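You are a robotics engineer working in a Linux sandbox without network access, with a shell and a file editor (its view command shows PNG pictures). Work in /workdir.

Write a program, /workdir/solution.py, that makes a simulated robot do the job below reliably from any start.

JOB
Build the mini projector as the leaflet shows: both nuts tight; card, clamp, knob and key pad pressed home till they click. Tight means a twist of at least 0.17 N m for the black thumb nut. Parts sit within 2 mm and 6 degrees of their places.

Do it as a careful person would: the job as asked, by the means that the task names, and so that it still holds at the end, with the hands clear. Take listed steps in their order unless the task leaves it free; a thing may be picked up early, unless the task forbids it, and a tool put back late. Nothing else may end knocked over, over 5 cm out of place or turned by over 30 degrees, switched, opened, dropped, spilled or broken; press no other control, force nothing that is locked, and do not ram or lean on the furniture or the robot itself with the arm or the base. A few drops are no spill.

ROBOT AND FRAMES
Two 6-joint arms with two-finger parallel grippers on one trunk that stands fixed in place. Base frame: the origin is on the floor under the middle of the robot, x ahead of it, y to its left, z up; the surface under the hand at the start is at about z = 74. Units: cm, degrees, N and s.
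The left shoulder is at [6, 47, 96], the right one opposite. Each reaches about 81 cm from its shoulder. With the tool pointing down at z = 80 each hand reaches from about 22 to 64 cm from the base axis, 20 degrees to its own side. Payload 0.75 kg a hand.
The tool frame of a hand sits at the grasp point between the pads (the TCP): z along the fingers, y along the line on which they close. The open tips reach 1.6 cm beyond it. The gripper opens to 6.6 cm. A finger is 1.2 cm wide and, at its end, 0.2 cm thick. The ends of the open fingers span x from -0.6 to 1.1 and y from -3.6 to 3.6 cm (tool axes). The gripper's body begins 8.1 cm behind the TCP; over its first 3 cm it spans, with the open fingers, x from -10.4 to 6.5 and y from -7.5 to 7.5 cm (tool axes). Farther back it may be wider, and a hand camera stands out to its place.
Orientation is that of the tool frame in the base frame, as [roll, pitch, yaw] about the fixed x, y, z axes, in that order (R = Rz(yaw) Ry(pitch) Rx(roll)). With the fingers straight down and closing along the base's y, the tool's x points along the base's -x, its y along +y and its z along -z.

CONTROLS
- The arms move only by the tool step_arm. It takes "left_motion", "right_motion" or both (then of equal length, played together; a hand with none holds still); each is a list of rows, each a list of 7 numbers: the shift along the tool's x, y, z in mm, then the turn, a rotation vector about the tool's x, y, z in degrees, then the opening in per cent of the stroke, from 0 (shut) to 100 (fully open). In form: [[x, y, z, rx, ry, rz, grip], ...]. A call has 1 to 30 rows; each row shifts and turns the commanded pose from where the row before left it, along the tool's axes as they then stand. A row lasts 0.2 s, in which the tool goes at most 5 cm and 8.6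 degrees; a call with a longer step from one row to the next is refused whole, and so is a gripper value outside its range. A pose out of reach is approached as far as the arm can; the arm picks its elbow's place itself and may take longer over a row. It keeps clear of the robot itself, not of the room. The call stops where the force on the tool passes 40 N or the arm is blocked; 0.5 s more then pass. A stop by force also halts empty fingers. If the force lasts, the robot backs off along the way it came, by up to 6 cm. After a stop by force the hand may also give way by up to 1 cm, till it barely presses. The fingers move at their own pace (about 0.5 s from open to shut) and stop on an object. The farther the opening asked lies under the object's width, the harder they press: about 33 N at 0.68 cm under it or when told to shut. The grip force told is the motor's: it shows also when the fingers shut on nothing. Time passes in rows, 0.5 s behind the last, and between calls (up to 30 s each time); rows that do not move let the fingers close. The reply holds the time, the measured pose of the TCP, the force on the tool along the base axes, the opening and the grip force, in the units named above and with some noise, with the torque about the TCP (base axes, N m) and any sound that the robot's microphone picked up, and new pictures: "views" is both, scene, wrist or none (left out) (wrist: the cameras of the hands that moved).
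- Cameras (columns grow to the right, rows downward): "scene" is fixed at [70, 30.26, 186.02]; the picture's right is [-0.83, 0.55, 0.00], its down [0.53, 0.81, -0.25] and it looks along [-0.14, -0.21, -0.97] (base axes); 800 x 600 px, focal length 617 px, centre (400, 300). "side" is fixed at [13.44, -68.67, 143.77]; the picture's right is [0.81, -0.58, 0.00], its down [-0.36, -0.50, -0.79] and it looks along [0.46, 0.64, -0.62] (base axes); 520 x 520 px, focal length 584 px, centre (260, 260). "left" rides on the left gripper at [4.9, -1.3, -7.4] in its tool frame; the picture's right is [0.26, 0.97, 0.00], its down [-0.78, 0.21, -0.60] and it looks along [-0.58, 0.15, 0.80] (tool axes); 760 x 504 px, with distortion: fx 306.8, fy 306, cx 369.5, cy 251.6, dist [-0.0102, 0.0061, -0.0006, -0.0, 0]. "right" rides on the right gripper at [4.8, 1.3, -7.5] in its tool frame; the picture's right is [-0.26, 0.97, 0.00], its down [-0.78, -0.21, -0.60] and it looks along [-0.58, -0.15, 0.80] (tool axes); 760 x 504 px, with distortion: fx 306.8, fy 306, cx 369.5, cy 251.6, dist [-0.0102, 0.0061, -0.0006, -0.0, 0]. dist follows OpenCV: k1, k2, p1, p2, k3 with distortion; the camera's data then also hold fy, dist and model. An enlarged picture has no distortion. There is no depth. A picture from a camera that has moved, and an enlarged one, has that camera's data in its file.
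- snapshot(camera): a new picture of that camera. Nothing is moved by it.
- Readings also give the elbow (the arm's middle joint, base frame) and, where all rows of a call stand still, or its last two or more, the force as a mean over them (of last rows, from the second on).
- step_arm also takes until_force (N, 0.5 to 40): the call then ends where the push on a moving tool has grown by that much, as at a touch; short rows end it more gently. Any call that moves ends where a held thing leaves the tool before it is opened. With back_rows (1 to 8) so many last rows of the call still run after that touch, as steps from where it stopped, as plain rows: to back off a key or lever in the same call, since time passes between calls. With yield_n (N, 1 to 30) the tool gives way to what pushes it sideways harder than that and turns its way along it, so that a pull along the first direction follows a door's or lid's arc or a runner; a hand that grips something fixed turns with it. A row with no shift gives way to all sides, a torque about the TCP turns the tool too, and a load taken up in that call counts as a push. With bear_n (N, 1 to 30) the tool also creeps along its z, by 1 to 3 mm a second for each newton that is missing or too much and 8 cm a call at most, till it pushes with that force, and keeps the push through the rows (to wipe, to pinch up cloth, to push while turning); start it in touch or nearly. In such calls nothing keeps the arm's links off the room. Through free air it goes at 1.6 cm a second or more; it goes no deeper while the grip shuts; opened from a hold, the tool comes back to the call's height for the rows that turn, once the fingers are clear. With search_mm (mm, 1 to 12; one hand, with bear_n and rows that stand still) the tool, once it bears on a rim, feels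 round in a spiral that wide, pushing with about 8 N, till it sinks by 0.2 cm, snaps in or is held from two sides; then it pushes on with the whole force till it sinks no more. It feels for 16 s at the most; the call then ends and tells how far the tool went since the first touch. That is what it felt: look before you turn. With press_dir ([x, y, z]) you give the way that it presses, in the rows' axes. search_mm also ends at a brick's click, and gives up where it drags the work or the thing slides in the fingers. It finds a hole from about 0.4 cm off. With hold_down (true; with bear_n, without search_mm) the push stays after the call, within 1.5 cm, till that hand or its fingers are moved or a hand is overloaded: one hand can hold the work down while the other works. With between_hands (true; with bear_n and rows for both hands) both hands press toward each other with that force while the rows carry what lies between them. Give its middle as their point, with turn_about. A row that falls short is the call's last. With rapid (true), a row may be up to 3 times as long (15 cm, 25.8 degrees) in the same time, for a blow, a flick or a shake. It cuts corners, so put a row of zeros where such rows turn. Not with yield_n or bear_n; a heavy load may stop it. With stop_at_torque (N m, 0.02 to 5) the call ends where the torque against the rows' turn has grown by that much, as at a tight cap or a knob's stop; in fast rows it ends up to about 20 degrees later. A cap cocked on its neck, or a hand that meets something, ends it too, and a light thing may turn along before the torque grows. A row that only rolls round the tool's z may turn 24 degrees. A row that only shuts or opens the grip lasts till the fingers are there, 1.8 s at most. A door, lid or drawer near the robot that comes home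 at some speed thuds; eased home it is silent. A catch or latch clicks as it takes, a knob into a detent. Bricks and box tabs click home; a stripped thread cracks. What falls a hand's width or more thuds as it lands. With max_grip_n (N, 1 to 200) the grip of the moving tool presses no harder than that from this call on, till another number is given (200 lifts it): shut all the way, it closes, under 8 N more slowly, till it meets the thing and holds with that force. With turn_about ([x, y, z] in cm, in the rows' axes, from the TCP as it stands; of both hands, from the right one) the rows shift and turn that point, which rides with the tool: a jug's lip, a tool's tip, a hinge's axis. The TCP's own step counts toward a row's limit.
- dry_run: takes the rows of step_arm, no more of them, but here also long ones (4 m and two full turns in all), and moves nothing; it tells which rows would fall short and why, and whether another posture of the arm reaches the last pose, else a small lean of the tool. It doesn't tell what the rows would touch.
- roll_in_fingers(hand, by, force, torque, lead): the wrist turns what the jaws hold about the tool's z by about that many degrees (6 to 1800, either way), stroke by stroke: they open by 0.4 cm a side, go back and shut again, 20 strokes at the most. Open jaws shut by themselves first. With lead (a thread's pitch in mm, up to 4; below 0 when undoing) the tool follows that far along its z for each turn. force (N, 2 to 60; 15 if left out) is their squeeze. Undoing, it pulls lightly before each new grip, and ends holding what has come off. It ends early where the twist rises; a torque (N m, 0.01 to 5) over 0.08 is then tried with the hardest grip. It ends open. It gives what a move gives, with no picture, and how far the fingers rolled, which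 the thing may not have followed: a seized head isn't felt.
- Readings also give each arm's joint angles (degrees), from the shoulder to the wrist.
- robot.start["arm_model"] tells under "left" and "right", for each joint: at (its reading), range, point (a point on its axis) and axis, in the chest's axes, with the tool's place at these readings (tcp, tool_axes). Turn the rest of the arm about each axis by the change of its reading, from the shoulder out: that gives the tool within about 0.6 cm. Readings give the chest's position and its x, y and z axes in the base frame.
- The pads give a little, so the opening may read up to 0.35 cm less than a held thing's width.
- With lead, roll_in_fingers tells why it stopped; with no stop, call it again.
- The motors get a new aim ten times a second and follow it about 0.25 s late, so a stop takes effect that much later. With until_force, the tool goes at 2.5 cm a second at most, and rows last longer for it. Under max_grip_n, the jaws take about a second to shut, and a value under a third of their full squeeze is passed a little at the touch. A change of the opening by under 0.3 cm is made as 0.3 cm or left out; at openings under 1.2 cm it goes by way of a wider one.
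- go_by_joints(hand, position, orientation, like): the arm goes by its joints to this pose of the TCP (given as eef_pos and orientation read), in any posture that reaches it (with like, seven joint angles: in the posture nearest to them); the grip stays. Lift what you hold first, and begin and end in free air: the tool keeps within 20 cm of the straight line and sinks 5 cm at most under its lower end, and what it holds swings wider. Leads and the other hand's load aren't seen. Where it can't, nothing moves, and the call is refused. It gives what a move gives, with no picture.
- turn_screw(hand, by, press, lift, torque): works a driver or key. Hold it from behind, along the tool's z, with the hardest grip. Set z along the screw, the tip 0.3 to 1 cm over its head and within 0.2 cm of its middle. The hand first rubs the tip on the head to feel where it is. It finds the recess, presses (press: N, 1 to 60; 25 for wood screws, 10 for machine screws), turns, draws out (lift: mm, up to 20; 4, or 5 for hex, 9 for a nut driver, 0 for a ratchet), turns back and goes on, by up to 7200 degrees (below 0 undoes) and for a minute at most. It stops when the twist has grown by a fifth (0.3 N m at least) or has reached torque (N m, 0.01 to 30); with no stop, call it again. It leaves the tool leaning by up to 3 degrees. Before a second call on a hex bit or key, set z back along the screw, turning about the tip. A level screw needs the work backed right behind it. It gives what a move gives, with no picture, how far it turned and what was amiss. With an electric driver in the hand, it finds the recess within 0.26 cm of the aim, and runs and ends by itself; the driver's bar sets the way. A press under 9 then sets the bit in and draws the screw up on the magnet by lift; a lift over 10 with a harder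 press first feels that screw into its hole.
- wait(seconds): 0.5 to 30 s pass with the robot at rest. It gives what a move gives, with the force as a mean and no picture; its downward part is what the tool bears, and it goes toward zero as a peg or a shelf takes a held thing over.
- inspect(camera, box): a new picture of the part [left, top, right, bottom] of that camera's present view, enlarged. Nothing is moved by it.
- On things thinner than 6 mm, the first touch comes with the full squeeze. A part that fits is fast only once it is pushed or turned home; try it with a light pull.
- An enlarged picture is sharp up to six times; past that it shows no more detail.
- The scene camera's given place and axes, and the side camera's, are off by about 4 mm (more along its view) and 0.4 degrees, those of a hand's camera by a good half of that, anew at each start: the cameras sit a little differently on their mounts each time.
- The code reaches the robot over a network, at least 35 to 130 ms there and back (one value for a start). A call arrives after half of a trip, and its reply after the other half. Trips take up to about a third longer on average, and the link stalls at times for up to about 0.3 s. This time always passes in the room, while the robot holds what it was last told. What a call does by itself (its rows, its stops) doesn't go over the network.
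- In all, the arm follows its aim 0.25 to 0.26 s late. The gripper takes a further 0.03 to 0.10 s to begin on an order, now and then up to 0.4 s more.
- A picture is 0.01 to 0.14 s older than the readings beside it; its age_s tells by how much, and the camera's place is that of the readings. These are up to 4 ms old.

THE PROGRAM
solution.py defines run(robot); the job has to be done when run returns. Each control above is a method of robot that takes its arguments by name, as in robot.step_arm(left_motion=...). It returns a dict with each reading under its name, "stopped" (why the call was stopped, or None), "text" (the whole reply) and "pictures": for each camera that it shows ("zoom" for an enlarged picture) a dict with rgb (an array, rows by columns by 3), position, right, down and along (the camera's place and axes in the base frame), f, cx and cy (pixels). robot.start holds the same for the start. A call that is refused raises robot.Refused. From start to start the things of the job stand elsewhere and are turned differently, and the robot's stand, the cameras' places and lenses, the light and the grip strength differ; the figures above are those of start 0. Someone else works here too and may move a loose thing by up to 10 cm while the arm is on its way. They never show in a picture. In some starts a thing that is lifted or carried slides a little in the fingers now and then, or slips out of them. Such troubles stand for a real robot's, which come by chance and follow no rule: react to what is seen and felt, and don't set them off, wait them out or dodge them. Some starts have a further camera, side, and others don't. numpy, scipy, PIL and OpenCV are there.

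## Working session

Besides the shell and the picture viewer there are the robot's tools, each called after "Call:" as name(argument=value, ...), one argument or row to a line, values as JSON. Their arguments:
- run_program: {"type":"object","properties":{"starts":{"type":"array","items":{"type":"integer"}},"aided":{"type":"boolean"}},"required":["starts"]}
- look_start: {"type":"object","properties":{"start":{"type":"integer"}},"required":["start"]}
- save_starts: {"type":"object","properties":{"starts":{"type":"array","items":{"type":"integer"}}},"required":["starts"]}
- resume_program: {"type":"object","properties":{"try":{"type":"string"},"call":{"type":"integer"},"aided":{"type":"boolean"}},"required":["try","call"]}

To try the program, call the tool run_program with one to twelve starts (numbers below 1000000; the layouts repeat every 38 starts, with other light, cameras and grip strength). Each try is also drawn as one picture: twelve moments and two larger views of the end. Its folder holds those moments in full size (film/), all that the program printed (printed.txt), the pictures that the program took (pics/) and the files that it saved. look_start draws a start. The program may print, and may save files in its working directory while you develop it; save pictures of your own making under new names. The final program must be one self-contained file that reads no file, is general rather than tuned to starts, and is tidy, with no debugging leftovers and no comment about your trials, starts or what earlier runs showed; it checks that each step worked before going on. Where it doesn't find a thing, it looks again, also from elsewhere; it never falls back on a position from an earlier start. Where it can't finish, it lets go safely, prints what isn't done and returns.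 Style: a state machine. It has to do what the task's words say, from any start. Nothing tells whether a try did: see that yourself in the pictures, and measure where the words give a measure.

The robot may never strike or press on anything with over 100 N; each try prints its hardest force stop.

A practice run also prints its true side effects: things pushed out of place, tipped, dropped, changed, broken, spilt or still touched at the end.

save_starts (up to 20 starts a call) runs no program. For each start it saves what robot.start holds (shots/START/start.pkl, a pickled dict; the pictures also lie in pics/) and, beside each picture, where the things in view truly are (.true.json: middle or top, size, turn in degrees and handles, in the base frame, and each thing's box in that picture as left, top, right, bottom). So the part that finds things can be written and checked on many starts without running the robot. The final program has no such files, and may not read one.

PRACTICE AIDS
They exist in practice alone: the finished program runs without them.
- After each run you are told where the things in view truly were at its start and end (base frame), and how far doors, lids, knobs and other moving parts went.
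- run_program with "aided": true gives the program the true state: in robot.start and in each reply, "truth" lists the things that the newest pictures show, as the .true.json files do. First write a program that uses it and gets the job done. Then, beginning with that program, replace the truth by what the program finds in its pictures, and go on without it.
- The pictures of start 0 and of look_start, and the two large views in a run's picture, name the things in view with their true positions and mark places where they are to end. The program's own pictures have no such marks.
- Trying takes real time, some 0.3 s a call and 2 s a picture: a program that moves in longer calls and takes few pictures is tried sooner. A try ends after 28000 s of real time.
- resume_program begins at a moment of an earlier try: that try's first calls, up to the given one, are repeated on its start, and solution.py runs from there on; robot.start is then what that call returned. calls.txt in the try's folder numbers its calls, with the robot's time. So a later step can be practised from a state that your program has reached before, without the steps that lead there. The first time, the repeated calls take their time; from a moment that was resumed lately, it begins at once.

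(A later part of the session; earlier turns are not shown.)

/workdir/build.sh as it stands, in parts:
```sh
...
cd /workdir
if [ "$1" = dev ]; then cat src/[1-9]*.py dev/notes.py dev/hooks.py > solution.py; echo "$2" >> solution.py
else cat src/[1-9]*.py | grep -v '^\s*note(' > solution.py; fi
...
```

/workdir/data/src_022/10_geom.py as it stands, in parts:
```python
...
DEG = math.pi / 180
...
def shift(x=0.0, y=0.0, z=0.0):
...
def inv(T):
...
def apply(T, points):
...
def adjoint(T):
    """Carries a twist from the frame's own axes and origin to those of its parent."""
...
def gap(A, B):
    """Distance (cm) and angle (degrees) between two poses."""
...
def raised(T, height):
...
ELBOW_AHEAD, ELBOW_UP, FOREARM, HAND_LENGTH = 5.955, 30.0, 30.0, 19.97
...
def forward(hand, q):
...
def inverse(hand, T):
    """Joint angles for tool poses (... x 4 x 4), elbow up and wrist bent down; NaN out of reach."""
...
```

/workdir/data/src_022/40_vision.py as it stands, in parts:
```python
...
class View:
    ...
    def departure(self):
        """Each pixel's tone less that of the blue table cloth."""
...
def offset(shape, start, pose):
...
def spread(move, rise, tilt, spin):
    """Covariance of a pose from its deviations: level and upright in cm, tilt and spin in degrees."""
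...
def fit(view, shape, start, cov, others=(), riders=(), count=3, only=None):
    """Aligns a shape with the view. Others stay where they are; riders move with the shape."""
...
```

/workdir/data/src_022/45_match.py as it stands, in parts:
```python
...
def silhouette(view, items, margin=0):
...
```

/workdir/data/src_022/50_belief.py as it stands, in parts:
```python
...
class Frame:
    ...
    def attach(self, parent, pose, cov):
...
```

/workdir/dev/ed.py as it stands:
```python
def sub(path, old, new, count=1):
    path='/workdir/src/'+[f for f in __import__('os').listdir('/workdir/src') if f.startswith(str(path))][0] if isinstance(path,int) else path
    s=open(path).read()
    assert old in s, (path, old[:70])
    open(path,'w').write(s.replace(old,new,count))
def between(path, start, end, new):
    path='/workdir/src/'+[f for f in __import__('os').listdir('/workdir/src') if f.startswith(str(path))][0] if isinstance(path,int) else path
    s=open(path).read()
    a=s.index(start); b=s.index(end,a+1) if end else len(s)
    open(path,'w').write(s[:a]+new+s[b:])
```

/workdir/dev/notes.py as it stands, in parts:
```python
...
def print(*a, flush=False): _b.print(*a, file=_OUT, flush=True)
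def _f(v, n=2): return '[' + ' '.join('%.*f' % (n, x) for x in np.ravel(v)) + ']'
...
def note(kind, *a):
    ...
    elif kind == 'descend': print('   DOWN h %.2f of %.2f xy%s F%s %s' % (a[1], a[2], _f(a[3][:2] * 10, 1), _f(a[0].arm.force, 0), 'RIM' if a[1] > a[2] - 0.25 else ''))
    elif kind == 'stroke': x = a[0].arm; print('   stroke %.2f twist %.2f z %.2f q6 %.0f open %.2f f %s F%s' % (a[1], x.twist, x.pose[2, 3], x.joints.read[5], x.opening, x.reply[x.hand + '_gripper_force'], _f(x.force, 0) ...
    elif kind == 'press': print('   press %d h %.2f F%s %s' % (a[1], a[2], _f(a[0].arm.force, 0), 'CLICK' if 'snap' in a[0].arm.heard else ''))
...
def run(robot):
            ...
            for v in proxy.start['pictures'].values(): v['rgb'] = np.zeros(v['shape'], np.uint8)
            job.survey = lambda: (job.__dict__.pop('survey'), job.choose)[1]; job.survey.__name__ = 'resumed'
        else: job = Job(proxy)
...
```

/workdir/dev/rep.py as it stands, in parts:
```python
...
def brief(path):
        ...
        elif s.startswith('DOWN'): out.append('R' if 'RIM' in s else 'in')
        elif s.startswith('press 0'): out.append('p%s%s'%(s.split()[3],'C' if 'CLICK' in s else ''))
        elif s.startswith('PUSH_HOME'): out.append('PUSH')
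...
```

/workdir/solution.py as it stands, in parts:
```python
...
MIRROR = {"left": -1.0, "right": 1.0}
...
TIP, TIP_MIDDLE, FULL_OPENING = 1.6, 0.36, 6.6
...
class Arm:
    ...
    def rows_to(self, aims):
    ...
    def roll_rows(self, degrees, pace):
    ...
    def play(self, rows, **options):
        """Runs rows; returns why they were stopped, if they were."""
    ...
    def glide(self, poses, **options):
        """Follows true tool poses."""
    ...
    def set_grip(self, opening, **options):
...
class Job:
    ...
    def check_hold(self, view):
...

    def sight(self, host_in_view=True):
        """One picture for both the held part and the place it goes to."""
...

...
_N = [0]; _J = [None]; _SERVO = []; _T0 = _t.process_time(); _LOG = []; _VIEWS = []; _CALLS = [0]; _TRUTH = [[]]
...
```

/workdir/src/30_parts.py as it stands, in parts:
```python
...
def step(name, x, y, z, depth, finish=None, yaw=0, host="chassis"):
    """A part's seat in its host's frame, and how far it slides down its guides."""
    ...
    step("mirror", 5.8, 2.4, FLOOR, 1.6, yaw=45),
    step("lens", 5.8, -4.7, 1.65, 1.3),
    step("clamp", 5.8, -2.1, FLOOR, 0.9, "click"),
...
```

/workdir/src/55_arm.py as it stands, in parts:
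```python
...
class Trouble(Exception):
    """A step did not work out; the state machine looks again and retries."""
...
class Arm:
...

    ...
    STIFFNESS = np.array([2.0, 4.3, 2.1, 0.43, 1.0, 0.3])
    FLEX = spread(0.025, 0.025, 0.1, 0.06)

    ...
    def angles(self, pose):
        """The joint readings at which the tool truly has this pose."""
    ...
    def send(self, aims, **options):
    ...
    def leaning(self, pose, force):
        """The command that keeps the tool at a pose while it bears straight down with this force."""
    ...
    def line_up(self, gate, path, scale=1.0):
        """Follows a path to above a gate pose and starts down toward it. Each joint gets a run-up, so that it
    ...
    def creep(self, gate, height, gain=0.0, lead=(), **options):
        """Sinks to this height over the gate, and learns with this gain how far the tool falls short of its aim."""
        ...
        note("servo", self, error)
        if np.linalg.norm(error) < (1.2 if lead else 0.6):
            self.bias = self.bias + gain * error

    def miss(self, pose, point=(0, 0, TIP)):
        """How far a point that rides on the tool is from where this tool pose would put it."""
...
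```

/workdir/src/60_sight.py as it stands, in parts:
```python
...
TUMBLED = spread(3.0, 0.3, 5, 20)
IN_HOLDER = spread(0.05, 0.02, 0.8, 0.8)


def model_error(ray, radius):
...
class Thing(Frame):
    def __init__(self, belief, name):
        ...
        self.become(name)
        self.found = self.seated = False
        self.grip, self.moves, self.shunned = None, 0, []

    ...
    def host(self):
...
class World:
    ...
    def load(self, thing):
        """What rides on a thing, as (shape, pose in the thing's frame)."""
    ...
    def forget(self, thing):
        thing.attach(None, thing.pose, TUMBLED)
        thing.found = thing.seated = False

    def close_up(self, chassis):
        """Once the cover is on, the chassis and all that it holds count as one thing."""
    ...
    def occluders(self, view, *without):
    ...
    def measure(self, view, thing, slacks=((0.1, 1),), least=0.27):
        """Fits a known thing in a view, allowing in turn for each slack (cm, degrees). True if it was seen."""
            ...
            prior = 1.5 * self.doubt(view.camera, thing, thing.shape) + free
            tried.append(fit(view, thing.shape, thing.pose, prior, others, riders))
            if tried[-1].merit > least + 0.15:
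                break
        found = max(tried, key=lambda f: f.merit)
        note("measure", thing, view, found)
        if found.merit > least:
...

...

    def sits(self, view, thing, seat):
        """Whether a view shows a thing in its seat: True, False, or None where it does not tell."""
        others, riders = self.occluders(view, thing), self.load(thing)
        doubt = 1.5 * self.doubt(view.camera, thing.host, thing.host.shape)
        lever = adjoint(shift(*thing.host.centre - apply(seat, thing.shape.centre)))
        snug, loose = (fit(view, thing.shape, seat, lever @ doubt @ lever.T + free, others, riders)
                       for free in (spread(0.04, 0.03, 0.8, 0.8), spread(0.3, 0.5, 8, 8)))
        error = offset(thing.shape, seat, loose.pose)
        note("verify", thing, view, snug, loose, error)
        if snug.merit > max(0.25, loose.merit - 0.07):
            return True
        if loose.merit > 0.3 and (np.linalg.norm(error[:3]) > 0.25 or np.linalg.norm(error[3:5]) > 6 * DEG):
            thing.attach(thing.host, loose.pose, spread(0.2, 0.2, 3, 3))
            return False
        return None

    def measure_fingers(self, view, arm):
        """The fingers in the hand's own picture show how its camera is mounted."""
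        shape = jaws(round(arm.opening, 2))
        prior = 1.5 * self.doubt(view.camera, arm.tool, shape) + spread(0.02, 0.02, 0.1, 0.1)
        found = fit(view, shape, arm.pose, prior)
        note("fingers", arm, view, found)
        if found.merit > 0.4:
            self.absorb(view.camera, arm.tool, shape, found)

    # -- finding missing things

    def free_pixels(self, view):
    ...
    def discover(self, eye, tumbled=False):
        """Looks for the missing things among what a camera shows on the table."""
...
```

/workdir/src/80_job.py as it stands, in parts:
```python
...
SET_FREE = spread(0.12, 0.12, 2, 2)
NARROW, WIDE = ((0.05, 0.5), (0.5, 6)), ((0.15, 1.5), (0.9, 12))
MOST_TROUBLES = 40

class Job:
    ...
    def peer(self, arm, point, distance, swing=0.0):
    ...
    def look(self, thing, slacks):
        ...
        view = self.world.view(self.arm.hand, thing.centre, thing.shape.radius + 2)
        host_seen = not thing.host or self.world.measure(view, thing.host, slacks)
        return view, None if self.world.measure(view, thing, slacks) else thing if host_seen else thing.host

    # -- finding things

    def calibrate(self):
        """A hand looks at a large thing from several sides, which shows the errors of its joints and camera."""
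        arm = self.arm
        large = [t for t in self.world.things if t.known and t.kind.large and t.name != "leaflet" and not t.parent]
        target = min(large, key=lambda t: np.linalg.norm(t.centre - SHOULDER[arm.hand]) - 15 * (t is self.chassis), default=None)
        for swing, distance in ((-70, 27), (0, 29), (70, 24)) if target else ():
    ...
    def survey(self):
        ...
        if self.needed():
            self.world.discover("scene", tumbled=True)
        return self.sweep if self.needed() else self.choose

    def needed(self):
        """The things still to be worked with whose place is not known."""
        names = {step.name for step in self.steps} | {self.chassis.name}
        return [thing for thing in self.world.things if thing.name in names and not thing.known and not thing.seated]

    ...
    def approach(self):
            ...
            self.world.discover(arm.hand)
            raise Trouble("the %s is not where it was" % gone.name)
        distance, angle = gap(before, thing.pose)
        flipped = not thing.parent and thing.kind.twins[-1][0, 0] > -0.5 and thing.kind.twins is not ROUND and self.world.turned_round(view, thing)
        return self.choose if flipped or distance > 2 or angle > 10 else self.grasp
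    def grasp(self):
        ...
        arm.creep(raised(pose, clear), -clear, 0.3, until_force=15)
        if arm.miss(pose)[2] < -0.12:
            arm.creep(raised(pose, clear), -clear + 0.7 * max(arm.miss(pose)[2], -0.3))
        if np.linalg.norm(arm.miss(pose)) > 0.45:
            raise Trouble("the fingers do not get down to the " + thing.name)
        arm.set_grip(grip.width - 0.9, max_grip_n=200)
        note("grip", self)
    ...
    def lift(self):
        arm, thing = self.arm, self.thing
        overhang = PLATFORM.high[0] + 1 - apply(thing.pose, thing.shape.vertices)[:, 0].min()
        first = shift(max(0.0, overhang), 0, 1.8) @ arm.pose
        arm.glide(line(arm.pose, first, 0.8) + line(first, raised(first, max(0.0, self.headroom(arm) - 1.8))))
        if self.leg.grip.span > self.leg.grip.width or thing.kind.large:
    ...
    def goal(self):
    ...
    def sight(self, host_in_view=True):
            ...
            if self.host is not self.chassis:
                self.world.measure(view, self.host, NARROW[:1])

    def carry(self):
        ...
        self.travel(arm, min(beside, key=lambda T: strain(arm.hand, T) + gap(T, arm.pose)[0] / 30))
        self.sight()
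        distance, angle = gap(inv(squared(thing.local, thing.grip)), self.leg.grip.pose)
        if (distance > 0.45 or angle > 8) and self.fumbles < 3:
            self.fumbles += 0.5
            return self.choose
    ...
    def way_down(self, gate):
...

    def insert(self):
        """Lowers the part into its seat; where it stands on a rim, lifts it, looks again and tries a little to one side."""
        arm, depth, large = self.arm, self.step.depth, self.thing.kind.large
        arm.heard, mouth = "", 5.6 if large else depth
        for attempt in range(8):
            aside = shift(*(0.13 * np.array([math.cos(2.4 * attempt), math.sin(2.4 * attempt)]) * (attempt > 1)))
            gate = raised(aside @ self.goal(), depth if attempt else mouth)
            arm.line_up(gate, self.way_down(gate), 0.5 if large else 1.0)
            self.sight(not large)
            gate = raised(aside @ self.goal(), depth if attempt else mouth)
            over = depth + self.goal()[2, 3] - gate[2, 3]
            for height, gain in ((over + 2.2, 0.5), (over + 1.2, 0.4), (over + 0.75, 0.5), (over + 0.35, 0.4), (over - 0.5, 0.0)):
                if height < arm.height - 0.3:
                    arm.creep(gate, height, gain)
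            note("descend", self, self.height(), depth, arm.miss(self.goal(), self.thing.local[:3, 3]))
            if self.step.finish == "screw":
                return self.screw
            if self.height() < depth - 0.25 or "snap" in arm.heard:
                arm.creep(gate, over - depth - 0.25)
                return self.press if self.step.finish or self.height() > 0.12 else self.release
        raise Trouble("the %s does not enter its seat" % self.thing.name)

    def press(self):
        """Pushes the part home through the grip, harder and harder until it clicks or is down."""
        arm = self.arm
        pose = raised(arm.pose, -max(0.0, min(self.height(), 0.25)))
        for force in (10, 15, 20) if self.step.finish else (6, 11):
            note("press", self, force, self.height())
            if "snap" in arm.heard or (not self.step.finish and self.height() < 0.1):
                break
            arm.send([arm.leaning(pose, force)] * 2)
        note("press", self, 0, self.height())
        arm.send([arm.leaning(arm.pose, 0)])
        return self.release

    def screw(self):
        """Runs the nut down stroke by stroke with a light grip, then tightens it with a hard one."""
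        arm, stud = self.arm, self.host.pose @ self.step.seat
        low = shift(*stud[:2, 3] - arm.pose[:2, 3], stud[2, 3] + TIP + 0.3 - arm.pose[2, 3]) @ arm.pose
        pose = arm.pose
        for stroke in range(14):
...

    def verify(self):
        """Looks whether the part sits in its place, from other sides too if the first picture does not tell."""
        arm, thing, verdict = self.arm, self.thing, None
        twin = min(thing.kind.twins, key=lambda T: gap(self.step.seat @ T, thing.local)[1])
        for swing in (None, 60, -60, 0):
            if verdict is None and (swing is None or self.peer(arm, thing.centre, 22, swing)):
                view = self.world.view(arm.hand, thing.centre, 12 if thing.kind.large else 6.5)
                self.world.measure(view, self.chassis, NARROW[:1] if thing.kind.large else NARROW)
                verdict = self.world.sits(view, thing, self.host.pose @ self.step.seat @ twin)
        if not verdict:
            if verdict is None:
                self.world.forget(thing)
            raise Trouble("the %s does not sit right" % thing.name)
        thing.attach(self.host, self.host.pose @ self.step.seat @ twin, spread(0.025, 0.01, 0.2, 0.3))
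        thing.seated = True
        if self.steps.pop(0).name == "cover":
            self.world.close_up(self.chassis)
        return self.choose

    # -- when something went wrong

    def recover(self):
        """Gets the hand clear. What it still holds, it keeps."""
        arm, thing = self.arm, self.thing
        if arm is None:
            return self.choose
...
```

```bash
cd /workdir/dev; export OMP_NUM_THREADS=1 OPENBLAS_NUM_THREADS=1; grep -n "the card is not where" -B7 -A12 ../runs/023_start14/log.txt | cut -c1-200 | head -60;  grep -n "plan card" -A12 ../runs/023_start5/log.txt | cut -c1-200 | head -20; cat raw.py
```

```text
129-   see #35 stand 0.72 d=[1.8 -1.3 -0.0] [-0.1 0.2 -0.1] 
130-   see #36 card 0.38 d=[-1.4 -3.6 3.5] [-15.9 7.1 -1.8] err [2 -1 3]
131-CHOOSE t=169 cpu=16 c114
132-   plan card left w2.2~ lean15->(28,36)0
133-APPROACH t=169 cpu=16 c114
134-   see #37 stand 0.74 d=[-0.2 0.7 0.1] [0.1 0.1 0.0] 
135-   see #38 card 0.23 d=[-1.5 2.3 3.9] [4.1 2.6 -0.6] err [1 2 6]
136:approach: the card is not where it was
137-RECOVER t=171 cpu=17 c117
138-CHOOSE t=174 cpu=17 c119
139-SURVEY t=174 cpu=17 c119
140-SWEEP t=180 cpu=17 c122
141-   fingers 0.72 [0.11 -0.12 0.04]
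142-   see #39 chassis 0.54 d=[-11.2 10.5 5.8] [2.1 0.8 -0.7] err [-7 14 6]
143-   see #40 rack 0.51 d=[-0.9 -0.6 2.4] [0.9 -0.2 0.2] 
144-   fingers 0.64 [0.00 -0.00 0.00]
145-   see #41 chassis 0.57 d=[1.0 -1.3 -0.3] [0.0 -0.2 0.0] err [2 -0 0]
146-   see #42 rack 0.48 d=[-0.8 -0.8 2.0] [0.3 -0.3 -0.1] 
147-   fingers 0.58 [-0.00 -0.00 0.01]
148-   see #43 chassis 0.57 d=[0.7 -0.8 -1.3] [0.1 -0.2 0.1] err [1 -0 -1]
140:   plan card left w2.2 lean25->(32,-1)25
141-APPROACH t=188 cpu=18 c124
142-   see #37 stand 0.59 d=[1.8 -1.9 -0.2] [-0.5 -0.6 -0.3] 
143-   see #38 card 0.41 d=[0.2 0.4 0.4] [2.0 -0.5 -0.8] err [-1 3 0]
144-GRASP t=192 cpu=18 c126
145-   servo [-0.5 2.4 0.6]
146-   see #39 stand 0.63 d=[0.3 0.0 -0.2] [-0.3 -0.0 0.1] 
147-   see #40 card 0.42 d=[0.9 3.3 4.0] [15.6 -6.5 -0.5] err [-0 6 4]
148-   servo [0.3 -4.6 1.3] [-0.3 -2.5 -0.2]
149-   grip 2.16 of 2.20 f=29.1
150-LIFT t=199 cpu=18 c131
151-CARRY t=201 cpu=18 c132
152-   see #41 card 0.31 d=[1.5 1.4 -5.1] [9.7 -7.6 2.7] err [0 3 -1]
--
156:   plan card left w2.2 lean28->(32,-1)33
157-CARRY t=208 cpu=18 c135
158-   see #44 card 0.37 d=[0.5 0.3 3.3] [-1.8 -1.5 0.5] err [-0 4 1]
159-   see #45 chassis 0.57 d=[0.2 0.1 0.3] [0.0 -0.0 0.1] err [-1 4 1]
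160-   see #46 board 0.39 d=[-0.2 0.1 0.2] [0.6 0.2 -0.2] err [-1 4 0]
161-INSERT t=210 cpu=18 c137
from vw import *
import sys
# raw.py radius run:n ... -> plain crops
ims=[]; R=float(sys.argv[1])
for a in sys.argv[2:]:
    run,ns=a.split(':'); V=views('/workdir/data/v/%s.pkl'%run)
    for n in ns.split(','):
        x=V[int(n.rstrip('o'))]; v=view(x); sh=shape_of(x['name'])
        im=overlay(v,sh,x['fit'],others(x),limit=700) if n.endswith('o') else gam(v.rgb,0.6)
        ims.append(cropv(im,v,apply(x['fit'],sh.centre),R,500))
save(ims,min(3,len(ims)))
```

```bash
cd /workdir/dev; export OMP_NUM_THREADS=1 OPENBLAS_NUM_THREADS=1; python3 raw.py 2.6 023_14:36,36o 023_5:40,40o,41,41o
```

```text
(no output)
```

View /tmp/a.png

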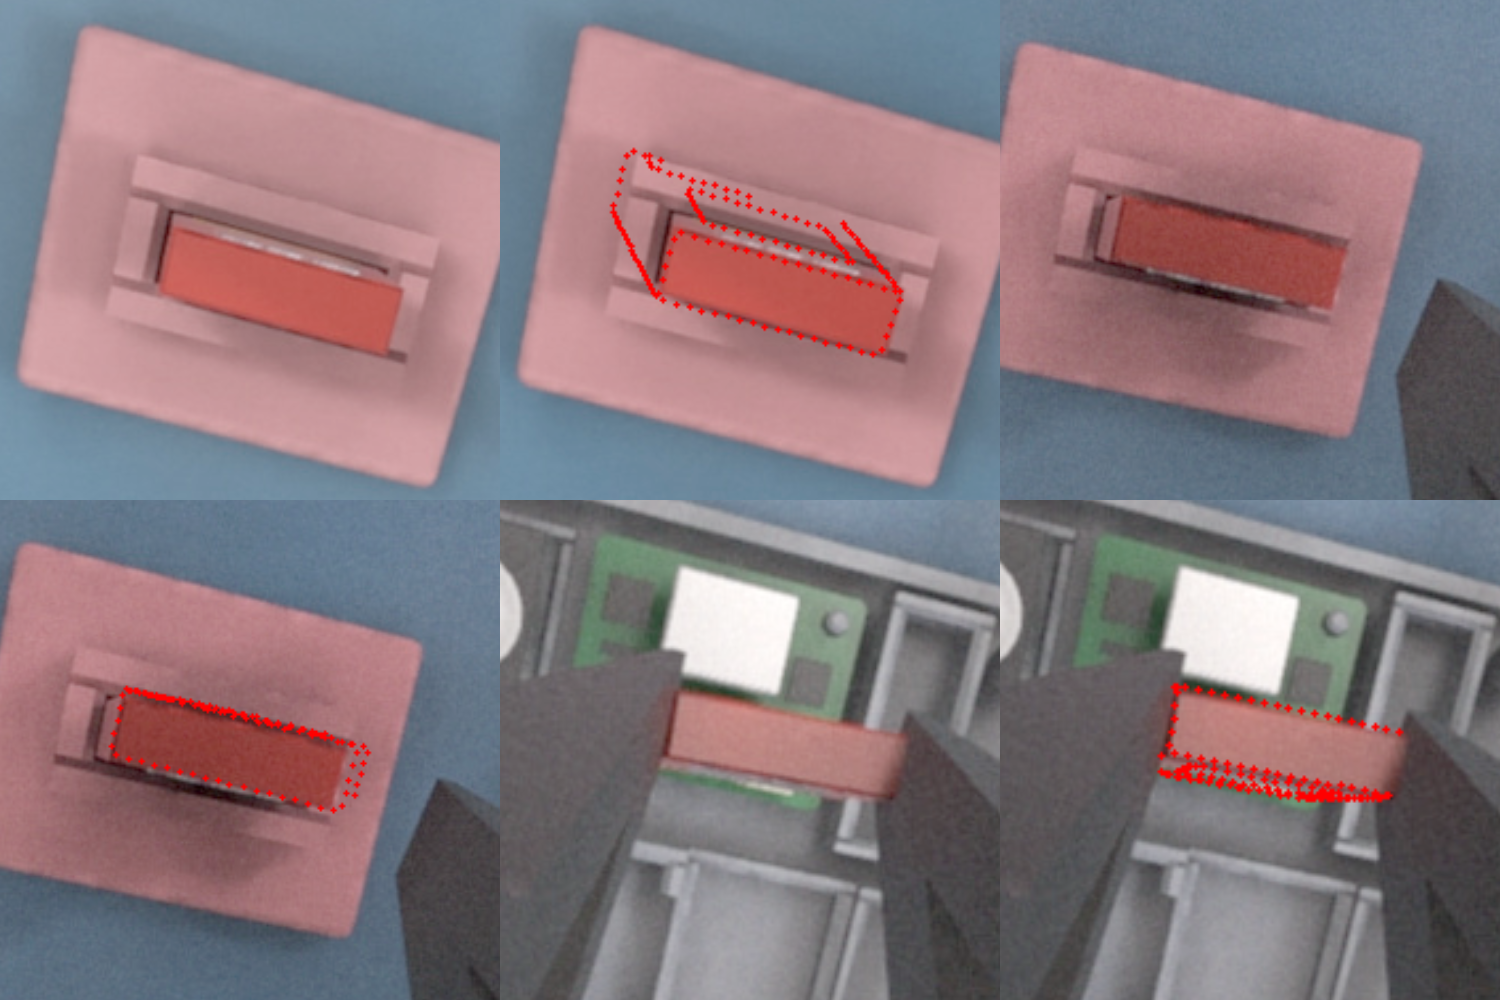

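```bash
cd /workdir/dev; export OMP_NUM_THREADS=1 OPENBLAS_NUM_THREADS=1; cat > /tmp/e2.py <<'EOF'
from ed import *
sub(30,'step("lens", 5.8, -4.7, 1.65, 1.3)','step("lens", 5.8, -4.69, 1.63, 1.3)')
# ---- arm
sub(55,'''        if np.linalg.norm(error) < (1.2 if lead else 0.6):
            self.bias = self.bias + gain * error
''','''        if np.linalg.norm(error) < (1.2 if lead else 0.7):
            self.bias = np.clip(self.bias + gain * error, -0.9, 0.9)

    def rock(self, pose, force, size):
        """Bears down at a pose while the wrist circles the tips by up to size (cm) and twists them to and fro."""
        q = inverse(self.hand, self.leaning(pose, force)) - self.FRICTION * self.way * self.WRIST
        self.way, aims = self.way * (1 - self.WRIST), []
        for k, share in enumerate(np.r_[np.linspace(0.25, 1, 7), np.ones(6), 0.7, 0.4, 0]):
            swing = np.array([0, 0, 0, math.cos(k), math.sin(k), math.sin(1.4 * k)])
            reach = self.FRICTION + size / DEG / np.array([1, 1, 1, HAND_LENGTH * max(0.5, math.sin(q[4] * DEG)), HAND_LENGTH, 5.5])
            aims.append(forward(self.hand, q + share * swing * reach))
        self.send(aims)
''')
sub(55,'''    FLEX = spread''','''    WRIST = np.array([0, 0, 0, 1, 1, 1])
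    FLEX = spread''')
# ---- world
sub(60,'''        self.found = self.seated = False
        self.grip, self.moves''','''        self.found = self.seated = self.sought = False
        self.grip, self.moves''')
sub(60,'''        thing.found = thing.seated = False
''','''        thing.found, thing.seated, thing.sought = False, False, True
''')
sub(60,'''            tried.append(fit(view, thing.shape, thing.pose, prior, others, riders))
            if tried[-1].merit > least + 0.15:
                break
        found = max(tried, key=lambda f: f.merit)
''','''            tried.append(fit(view, thing.shape, thing.pose, prior, others, riders))
            if tried[-1].merit > least + 0.15:
                break
        found = max(tried, key=lambda f: f.merit * (1 - 0.15 * tried.index(f)))
''')
between(60,'    def sits(','    def measure_fingers','''    def sits(self, view, thing, seat):
        """How well a view shows a thing in its seat, and the best fit that is free to leave the seat."""
        others, riders = self.occluders(view, thing), self.load(thing)
        doubt = 1.5 * self.doubt(view.camera, thing.host, thing.host.shape)
        lever = adjoint(shift(*thing.host.centre - apply(seat, thing.shape.centre)))
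        snug, loose = (fit(view, thing.shape, seat, lever @ doubt @ lever.T + free, others, riders)
                       for free in (spread(0.04, 0.03, 0.8, 0.8), spread(0.3, 0.5, 8, 8)))
        note("verify", thing, view, snug, loose, offset(thing.shape, seat, loose.pose))
        return snug.merit, loose

    def audit(self):
        """Checks with the scene camera that nothing on the table has been moved. Returns what has."""
        view, moved = self.view("scene"), []
        cloth = np.linalg.norm(view.departure[..., 1:], axis=2) < 0.12
        for thing in self.things:
            if thing.found and not thing.parent and thing.name != "leaflet":
                body = cv2.erode(silhouette(view, [(thing.shape, thing.pose)]).astype(np.uint8), np.ones((5, 5), np.uint8)) > 0
                note("audit", thing, (cloth & body).sum(), body.sum())
                if (cloth & body).sum() > 8 + 0.06 * body.sum():
                    before = thing.pose
                    if not self.measure(self.view("scene", thing.centre, thing.shape.radius + 2), thing, WIDE):
                        self.forget(thing)
                    if not thing.found or gap(before, thing.pose)[0] > 0.8:
                        moved.append(thing)
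        return moved

''')
sub(60,'''IN_HOLDER = spread(0.05, 0.02, 0.8, 0.8)
''','''IN_HOLDER = spread(0.05, 0.02, 0.8, 0.8)
SNUG, NARROW, WIDE = ((0.05, 0.5),), ((0.05, 0.5), (0.5, 6)), ((0.15, 1.5), (0.9, 12))
''')
# ---- job
sub(80,'''NARROW, WIDE = ((0.05, 0.5), (0.5, 6)), ((0.15, 1.5), (0.9, 12))
''','''ROCKING = ((2.5, 0.12), (4.5, 0.22), (7.0, 0.32))
''')
sub(80,'''        host_seen = not thing.host or self.world.measure(view, thing.host, slacks)
        return view, None if self.world.measure(view, thing, slacks) else thing if host_seen else thing.host
''','''        host_seen = not thing.host or self.world.measure(view, thing.host, slacks)
        if thing.host and host_seen and self.world.measure(view, thing, SNUG, 0.22) or self.world.measure(view, thing, slacks):
            return view, None
        return view, thing if host_seen else thing.host

    def audit(self):
        moved = self.world.audit()
        if moved:
            raise Trouble("the %s has been moved" % moved[0].name)
''')
sub(80,'''            self.world.discover("scene", tumbled=True)
        return self.sweep''','''            self.world.discover("scene", tumbled=True)
        for thing in self.world.things:
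            thing.sought = False
        return self.sweep''')
sub(80,'''        return [thing for thing in self.world.things if thing.name in names and not thing.known and not thing.seated]''',
'''        return [thing for thing in self.world.things if (thing.name in names or thing.sought) and not thing.known and not thing.seated]''')
sub(80,'''            raise Trouble("the %s is not where it was" % gone.name)
        distance''','''            raise Trouble("the %s is not where it was" % gone.name)
        self.audit()
        distance''')
sub(80,'''        if arm.miss(pose)[2] < -0.12:
            arm.creep(raised(pose, clear), -clear + 0.7 * max(arm.miss(pose)[2], -0.3))
        if np.linalg.norm(arm.miss(pose)) > 0.45:
            raise Trouble("the fingers do not get down to the " + thing.name)
''','''        if np.linalg.norm(arm.miss(pose)[:2]) > 0.25 or not -0.12 < arm.miss(pose)[2] < 0.25:
            arm.settle(pose)
        if np.linalg.norm(arm.miss(pose)) > 0.45:
            raise Trouble("the fingers do not get down to the " + thing.name)
''')
sub(55,'''    def rock(self''','''    def settle(self, pose):
        """Makes up for most of what the tool misses a pose by, but for no more than a few millimetres."""
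        error = self.angles(pose) - self.joints.read
        error *= min(0.8, 0.4 / max(1e-6, np.linalg.norm(self.miss(pose))))
        way = np.where(np.abs(error) > self.STICKY, np.sign(error), self.way)
        change = np.where(error * way > 0, error, 0) + self.FRICTION * (way - self.way)
        self.way = way
        self.send([forward(self.hand, inverse(self.hand, self.aim) + change)] * 2)
        note("servo", self, self.miss(pose))

    def rock(self''')
sub(80,'''        self.sight()
        distance, angle = gap(inv(squared''','''        self.sight()
        if not self.seating:
            self.audit()
        distance, angle = gap(inv(squared''')
between(80,'    def insert(self):','    def screw(self):','''    def insert(self):
        """Lowers the part into its seat. If it cannot be rocked in, it is lifted and aimed anew."""
        arm, depth, large = self.arm, self.step.depth, self.thing.kind.large
        arm.heard = ""
        for attempt in range(4):
            mouth = 5.6 if large and not attempt else depth
            gate = raised(self.goal(), mouth)
            arm.line_up(gate, self.way_down(gate), 0.5 if large else 1.0)
            self.sight(not large)
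            gate = raised(self.goal(), mouth)
            for height, gain in ((2.2, 0.5), (1.2, 0.4), (0.75, 0.5), (0.35, 0.4), (-0.5, 0.0)):
                if height + depth - mouth < arm.height - 0.3:
                    arm.creep(gate, height + depth - mouth, gain)
            note("descend", self, self.height(), depth, arm.miss(self.goal(), self.thing.local[:3, 3]))
            if self.step.finish == "screw":
                return self.screw
            if self.height() < depth - 0.35:
                arm.creep(gate, -mouth - 0.25)
            if self.work_in():
                return self.press if self.step.finish else self.release
        raise Trouble("the %s does not enter its seat" % self.thing.name)

    def work_in(self):
        """Rocks the part down, more firmly while it sticks. True if a picture then shows it at the bottom."""
        arm, catch, level = self.arm, 0.2 if self.step.finish else 0.0, 0
        for _ in range(9):
            if self.height() < catch + 0.12 or level == len(ROCKING):
                self.sight(False)
                if self.height() < catch + 0.2 or level == len(ROCKING):
                    break
            if "snap" in arm.heard:
                break
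            before, (force, size) = self.height(), ROCKING[level]
            arm.rock(raised(self.goal(), max(0.0, before - 0.3)), force, size if before > self.step.depth - 0.4 else min(size, 0.15))
            note("rock", self, level, before)
            level += self.height() > before - 0.15
        return "snap" in arm.heard or self.height() < (self.step.depth - 0.2 if self.step.finish else 0.2)

    def press(self):
        """Pushes the part home through the grip, harder and harder until it clicks."""
        arm = self.arm
        pose = raised(arm.pose, -max(0.0, min(self.height(), 0.25)))
        for force in (10, 15, 20):
            note("press", self, force, self.height())
            if "snap" in arm.heard:
                break
            arm.send([arm.leaning(pose, force)] * 2)
        note("press", self, 0, self.height())
        return self.release

''')
sub(80,'''        arm, thing = self.arm, self.thing
        if self.seating:
            thing.attach(self.host, self.leg.goal''','''        arm, thing = self.arm, self.thing
        if self.seating:
            arm.send([arm.leaning(arm.pose, 0)])
            thing.attach(self.host, self.leg.goal''')
between(80,'    def verify(self):','    # -- when something','''    def verify(self):
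        """Looks whether the part sits in its place, from other sides too if the first picture does not tell."""
        arm, thing, best = self.arm, self.thing, 0.0
        seat = self.step.seat @ min(thing.kind.twins, key=lambda T: gap(self.step.seat @ T, thing.local)[1])
        for swing in (None, 60, -60, 0):
            if swing is None or self.peer(arm, thing.centre, 22, swing):
                view = self.world.view(arm.hand, thing.centre, 12 if thing.kind.large else 6.5)
                self.world.measure(view, self.chassis, SNUG if thing.kind.large else NARROW)
                snug, loose = self.world.sits(view, thing, self.host.pose @ seat)
                best = max(best, snug)
                if snug > max(0.25, loose.merit - 0.07):
                    break
                if loose.merit > max(0.3, 2 * best):
                    thing.attach(self.host, loose.pose, spread(0.2, 0.2, 3, 3))
                    raise Trouble("the %s does not sit right" % thing.name)
        if best < 0.22:
            self.world.forget(thing)
            raise Trouble("the %s does not show in its seat" % thing.name)
        thing.attach(self.host, self.host.pose @ seat, spread(0.025, 0.01, 0.2, 0.3))
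        thing.seated = True
        if self.steps.pop(0).name == "cover":
            self.world.close_up(self.chassis)
        return self.choose

''')
sub(80,"self.world.measure(view, self.host, NARROW[:1])","self.world.measure(view, self.host, SNUG)")
sub('notes.py',"    elif kind == 'stroke':","""    elif kind == 'rock': print('   ROCK%d h %.2f -> %.2f xy%s F%s %s' % (a[1], a[2], a[0].height(), _f(a[0].arm.miss(a[0].goal(), a[0].thing.local[:3, 3])[:2] * 10, 1), _f(a[0].arm.force, 0), 'CLICK' if 'snap' in a[0].arm.heard else ''))
    elif kind == 'audit':
        if a[1] > 4 + 0.03 * a[2]: print('   audit %s %d of %d' % (a[0].name, a[1], a[2]))
    elif kind == 'stroke':""")
sub('notes.py',"            job.survey = lambda","            for t in job.world.things: t.__dict__.setdefault('sought', False)\n            job.survey = lambda")
sub('rep.py',"        elif s.startswith('press 0')","        elif s.startswith('ROCK'): out.append('k%s:%s'%(s[4],s.split()[4]))\n        elif s.startswith('audit'): out.append('(%s)'%s)\n        elif s.startswith('press 0')")
EOF
PYTHONPATH=. python3 /tmp/e2.py; cd ..; ls runs/023_start{0,2,3}/s*.pkl | sort -V | tr '\n' ' ' | sed 's/runs\/023_start//g'; grep -n "CHOOSE" runs/023_start3/log.txt | tail -5;  grep -n "CHOOSE" runs/023_start0/log.txt | tail -2; tail -5 runs/023_start3/calls.txt | cut -c1-200
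```

```text
0/s21.pkl 0/s28.pkl 0/s35.pkl 0/s41.pkl 0/s56.pkl 0/s72.pkl 0/s92.pkl 0/s111.pkl 0/s132.pkl 0/s152.pkl 0/s173.pkl 0/s192.pkl 0/s211.pkl 0/s245.pkl 0/s272.pkl 0/s291.pkl 0/s311.pkl 0/s320.pkl 0/s339.pkl 0/s356.pkl 0/s382.pkl 0/s401.pkl 0/s425.pkl 2/s20.pkl 2/s27.pkl 2/s42.pkl 2/s50.pkl 2/s66.pkl 2/s81.pkl 2/s101.pkl 2/s121.pkl 2/s141.pkl 2/s164.pkl 2/s193.pkl 2/s214.pkl 2/s233.pkl 2/s252.pkl 2/s271.pkl 2/s305.pkl 2/s326.pkl 2/s345.pkl 2/s365.pkl 2/s384.pkl 2/s409.pkl 2/s426.pkl 2/s460.pkl 3/s21.pkl 3/s28.pkl 3/s43.pkl 3/s59.pkl 3/s78.pkl 3/s97.pkl 3/s132.pkl 3/s152.pkl 3/s173.pkl 3/s197.pkl 3/s216.pkl 3/s240.pkl 3/s259.pkl 3/s280.pkl 3/s299.pkl 3/s323.pkl 3/s344.pkl 3/s353.pkl 3/s377.pkl 3/s399.pkl 3/s416.pkl 3/s452.pkl 3/s479.pkl 484:CHOOSE t=549 cpu=30 c377
514:CHOOSE t=580 cpu=32 c399
529:CHOOSE t=614 cpu=33 c416
570:CHOOSE t=665 cpu=34 c452
595:CHOOSE t=711 cpu=36 c479
492:CHOOSE t=621 cpu=31 c401
518:CHOOSE t=652 cpu=32 c425
475 707.6 s step_arm
476 708.8 s step_arm
477 709.8 s step_arm
478 711.3 s step_arm
479 711.4 s inspect
```

```bash
cd /workdir; ls runs | tr '\n' ' '; for r in 021_start5 021_start8 022_start5 022_start8; do echo == $r; grep -E "stroke|SCREW|TEXT|roll" runs/$r/log.txt | cut -c1-190 | head -24; done; grep -l roll_in_fingers runs/*/solution.py
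```

```text
003_start1 004_start1 007_start1 007_start22 007_start23 008_start0 008_start12 008_start21 008_start22 008_start3 008_start9 009_start0 009_start3 010_start0 011_start3 012_start3 013_start3 014_start1 014_start21 014_start26 014_start3 014_start31 014_start7 015_start3 016_start0 016_start12 016_start3 016_start7 017_start3 018_start5 019_start5 020_start0 021_start5 021_start8 022_start5 022_start8 023_start0 023_start14 023_start2 023_start3 023_start5 023_start7 023_start8 023_start9 == 021_start5
== 021_start8
== 022_start5
SCREW t=184 cpu=19 c118
   stroke 120.27 twist 0.04 z 82.69 q6 -150 open 2.02 f 30.8 F[4 -5 -1] 
   stroke 298.41 twist 0.03 z 81.90 q6 -149 open 2.07 f 9.9 F[3 -2 -0] 
   stroke 297.58 twist 0.09 z 81.82 q6 -149 open 2.10 f 10.0 F[3 -3 1] 
   stroke 297.28 twist 0.10 z 81.82 q6 -149 open 2.13 f 10.7 F[0 -1 5] 
   stroke 297.70 twist 0.10 z 81.81 q6 -149 open 1.93 f 9.5 F[4 -2 1] 
   TEXT c139 stopped in row 13 (left hand): the held thing left the tool; the commanded pose is now the measured one
   stroke 297.67 twist -0.00 z 81.77 q6 -124 open 0.00 f 0.2 F[0 -1 -1] stopped in row 13 (left hand): the held thing left the tool;
   stroke 0.15 twist 0.02 z 81.81 q6 -163 open 0.00 f 0.1 F[1 1 0] 
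   stroke 0.20 twist -0.01 z 81.88 q6 -175 open 0.00 f 0.0 F[1 5 1] 
   stroke 0.25 twist -0.04 z 82.12 q6 -175 open 0.00 f 0.0 F[7 5 7] 
   TEXT c148 left hand out of reach, approached as far as the arm can: row 7 (row 7: joint 6 at its end (1 is at the shoulder); short by 1.4 cm and 5.0 degrees)
   TEXT c960 stopped in row 9 (right hand): the held thing left the tool; the commanded pose is now the measured one
== 022_start8
   TEXT c115 stopped in row 8 (right hand): the held thing left the tool; the commanded pose is now the measured one
runs/015_start3/solution.py
runs/016_start0/solution.py
runs/016_start12/solution.py
runs/016_start3/solution.py
runs/016_start7/solution.py
runs/017_start3/solution.py
runs/018_start5/solution.py
runs/019_start5/solution.py
runs/020_start0/solution.py
runs/021_start5/solution.py
runs/021_start8/solution.py
```

```bash
cd /workdir; grep -n "roll_in_fingers" -B14 -A16 runs/020_start0/solution.py | cut -c1-170; for r in 016_start0 016_start12 016_start3 016_start7 017_start3 018_start5 019_start5 020_start0; do echo == $r; cat runs/$r/*.txt | grep -iE "roll|twist" | grep -v "^[0-9]" | cut -c1-420 | head -5; done
```

```text
1952-        """Pushes the part home through the grip, harder and harder until it clicks or is down."""
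1953-        arm, goal = self.arm, self.goal()
1954-        goal = shift(*-arm.miss(goal)[:2]) @ goal
1955-        for force in (8, 14, 20, 26, 31) if self.step.finish else (6, 12):
1956-            arm.glide([goal] * 3, push=-force * UP)
1957-            note("press", self, force, arm.miss(goal))
1958-            if "click" in arm.heard or arm.force[2] > 32 or (not self.step.finish and arm.miss(goal)[2] > -0.08):
1959-                break
1960-        arm.glide([arm.pose] * 2, push=0 * UP)
1961-        return self.release
1962-
1963-    def screw(self):
1964-        arm = self.arm
1965-        for _ in range(4):
1966:            reply = arm.take(self.robot.roll_in_fingers(hand=arm.hand, by=1800, force=20, torque=0.25, lead=1.0))
1967-            if "tight" in reply["text"] or "twist" in reply["text"]:
1968-                break
1969-        arm.aim = forward(arm.hand, arm.joints.read + arm.SAG * gravity_torques(arm.hand, arm.joints.read))
1970-        return self.release
1971-
1972-    def release(self):
1973-        arm, thing = self.arm, self.thing
1974-        if self.seating:
1975-            thing.attach(self.host, self.goal() @ thing.local if self.step.finish == "screw" else thing.pose, SET_FREE)
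1976-            self.chassis.loosen(spread(0.05, 0.003, 0.02, 0.3))
1977-        else:
1978-            self.world.lay(thing, thing.pose)
1979-            thing.fade(0.0, spread(0.4, 0.02, 0.1, 3))
1980-            self.cleared.append(thing)
1981-        arm.set_grip(self.leg.grip.span + (0.5 if self.seating else 1.0))
1982-        arm.glide(line(arm.pose, raised(arm.pose, max(5.0, TRAVEL_HEIGHT - apply(arm.pose, HAND_CORNERS)[:, 2].min())), 1.5))
== 016_start0
   TEXT c724 fingers rolled: 810.0 | strokes: 8
   TEXT c725 fingers rolled: 180.0 | strokes: 3 | stopped: the grip shut on nothing
   TEXT c726 fingers rolled: 0.0 | strokes: 0 | stopped: the jaws are shut, and hold nothing
   TEXT c727 fingers rolled: 0.0 | strokes: 0 | stopped: the jaws are shut, and hold nothing
   TEXT c762 fingers rolled: 280.0 | strokes: 3 | stopped: the grip shut on nothing
== 016_start12
== 016_start3
== 016_start7
== 017_start3
== 018_start5
== 019_start5
== 020_start0
```

```bash
cd /workdir/dev; export OMP_NUM_THREADS=1 OPENBLAS_NUM_THREADS=1; cat > /tmp/e3.py <<'EOF'
from ed import *
sub(80,"""                self.sight(False)
                if self.height() < catch""","""                self.world.measure(self.close_view(), self.thing, NARROW)
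                if self.height() < catch""")
sub(80,'''        arm, thing = self.arm, self.thing
        view = self.world.view(arm.hand, thing.centre, 12 if thing.kind.large else 6.5)
        self.check_hold(view)
''','''        view = self.close_view()
        self.check_hold(view)
''')
sub(80,'''    def sight(self''','''    def close_view(self):
        return self.world.view(self.arm.hand, self.thing.centre, 12 if self.thing.kind.large else 6.5)

    def sight(self''')
sub(80,"""                view = self.world.view(arm.hand, thing.centre, 12 if thing.kind.large else 6.5)
""","""                view = self.close_view()
""")
EOF
PYTHONPATH=. python3 /tmp/e3.py
cat > hooks.py <<'EOF'

def _nut(job):
    def tell(tag, pic=True):
        a = job.arm; s = ''
        if pic:
            v = job.close_view(); _N[0] += 1; cv2.imwrite('n%03d.jpg' % _N[0], v.rgb[..., ::-1])
            s = '#%d ' % _N[0] + ' '.join('%s %s y%s t%s' % (x['name'][-5:], x['centre'], x['yaw'], x['tilt']) for x in _TRUTH[0] if 'nut' in x['name'] or 'cover' in x['name'])
        stud = job.host.pose @ job.step.seat
        print('   %s q6 %.1f twist %.3f off %s open %.2f f %s F%s %s' % (tag, MIRROR[a.hand] * a.joints.read[5], a.twist, _f(apply(inv(a.pose), stud[:3, 3])), a.opening, a.reply[a.hand + '_gripper_force'], _f(a.force, 0), s))
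    def screw():
        arm, stud = job.arm, job.host.pose @ job.step.seat
        tell('start')
        for stroke in range(5):
            while MIRROR[arm.hand] * arm.joints.read[5] < 100:
                pose = shift(*stud[:2, 3] - arm.pose[:2, 3], -0.1) @ arm.pose
                st = arm.play(arm.rows_to([arm.leaning(pose, 2)]) + arm.roll_rows(60, 10), stop_at_torque=0.06)
                tell('run %s' % st)
                if st or arm.twist > 0.09: break
            else:
                arm.set_grip(3.2)
                arm.play(arm.roll_rows(-150 - MIRROR[arm.hand] * arm.joints.read[5], 24))
                job.world.measure(job.close_view(), job.host, SNUG); stud = job.host.pose @ job.step.seat
                low = shift(*stud[:2, 3] - arm.pose[:2, 3], max(stud[2, 3] + TIP + 0.25 - arm.pose[2, 3], -0.2)) @ arm.pose
                arm.glide([low] * 2); arm.settle(low)
                tell('open')
                arm.set_grip(0); tell('shut', False)
                continue
            break
        for k in range(14):
            st = arm.play(arm.roll_rows(4, 2)); tell('tight', k % 3 == 0)
        raise SystemExit
    job.screw = screw
EOF
cd ..; ./build.sh dev "DEV_TROUBLES=16; DEV_RESUME='023_start0/s425.pkl'; DEV_HOOK=_nut"; cat build.sh; tail -3 solution.py
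```

```text
2435 solution.py
#!/bin/bash
# build.sh            -> final solution (note(...) lines stripped)
# build.sh dev [code] -> with dev notes (and an extra line of code): DEV_TROUBLES, DEV_SAVE, DEV_VIEWS, DEV_RESUME, DEV_ONLY, DEV_UNTIL, DEV_HOOK
cd /workdir
if [ "$1" = dev ]; then cat src/[1-9]*.py dev/notes.py dev/hooks.py > solution.py; echo "$2" >> solution.py
else cat src/[1-9]*.py | grep -v '^\s*note(' > solution.py; fi
python -c "import ast;ast.parse(open('solution.py').read())" && wc -l solution.py
        raise SystemExit
    job.screw = screw
DEV_TROUBLES=16; DEV_RESUME='023_start0/s425.pkl'; DEV_HOOK=_nut
```

Call:
resume_program(
  try="023_start0",
  call=425,
  aided=true,
)

```text
start 0: the program ran to its end; ended at 710 s after 54 calls; force stops 0; side effects: pj cover is still touched; pj nut0 is still touched; picture: runs/024_start0/film.png
truly, at the start (base frame, cm): projector chassis middle [43.1, 10.3, 77.5], turned -88.0 degrees; finned lamp block middle [39.1, 45.8, 76.2], turned 37.0 degrees; reflector funnel middle [41.0, 38.9, 76.2], turned 87.0 degrees; grooved lens plate middle [53.0, 46.0, 76.8], turned -90.0 degrees; orange heat filter middle [53.0, 38.0, 76.8], turned -90.0 degrees; blue picture panel middle [53.0, 50.0, 76.8], turned -90.0 degrees; grooved lens plate middle [53.0, 34.0, 76.8], turned -90.0 degrees; green framed mirror middle [53.0, 42.0, 76.8], turned -90.0 degrees; cooling fan middle [68.6, 35.2, 76.0], turned -115.0 degrees; green main board middle [56.5, 22.0, 75.0], turned -63.0 degrees; speaker middle [61.6, 50.3, 75.1], turned 159.0 degrees; projector lens middle [31.6, -11.0, 75.8], turned -60.0 degrees; white projector cover middle [65.0, -24.5, 77.4], turned 35.0 degrees; red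 driver card middle [28.4, 28.3, 75.8], turned -84.0 degrees; yellow lens clamp middle [38.2, -22.7, 74.6], turned 59.0 degrees; black thumb nut middle [27.4, -19.7, 74.6], turned 54.0 degrees
truly, at the end (base frame, cm): projector chassis middle [37.9, 7.9, 77.5], turned -151.0 degrees; finned lamp block middle [45.8, 9.6, 77.0], turned -150.0 degrees; reflector funnel middle [43.2, 8.2, 77.0], turned -150.0 degrees; grooved lens plate middle [41.2, 7.1, 77.0], turned -150.0 degrees; orange heat filter middle [40.0, 6.3, 77.0], turned -150.0 degrees; blue picture panel middle [38.7, 5.7, 77.0], turned -151.0 degrees; grooved lens plate middle [37.6, 5.0, 77.0], turned -150.0 degrees; green framed mirror middle [34.1, 3.0, 77.0], turned -105.0 degrees; cooling fan middle [42.0, 14.1, 76.8], turned 30.0 degrees; green main board middle [38.7, 12.4, 76.3], turned -151.0 degrees; speaker middle [35.1, 10.3, 75.9], turned -150.0 degrees; projector lens middle [30.6, 9.2, 77.4], turned -150.0 degrees; white projector cover middle [37.9, 7.9, 79.0], turned -151.0 degrees; red driver card middle [39.6, 11.6, 76.8], turned -151.0 degrees; yellow lens clamp middle [31.8, 6.9, 77.2], turned -150.0 degrees; black thumb nut middle [33.2, -0.5, 81.1], turned 76.0 degrees
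```

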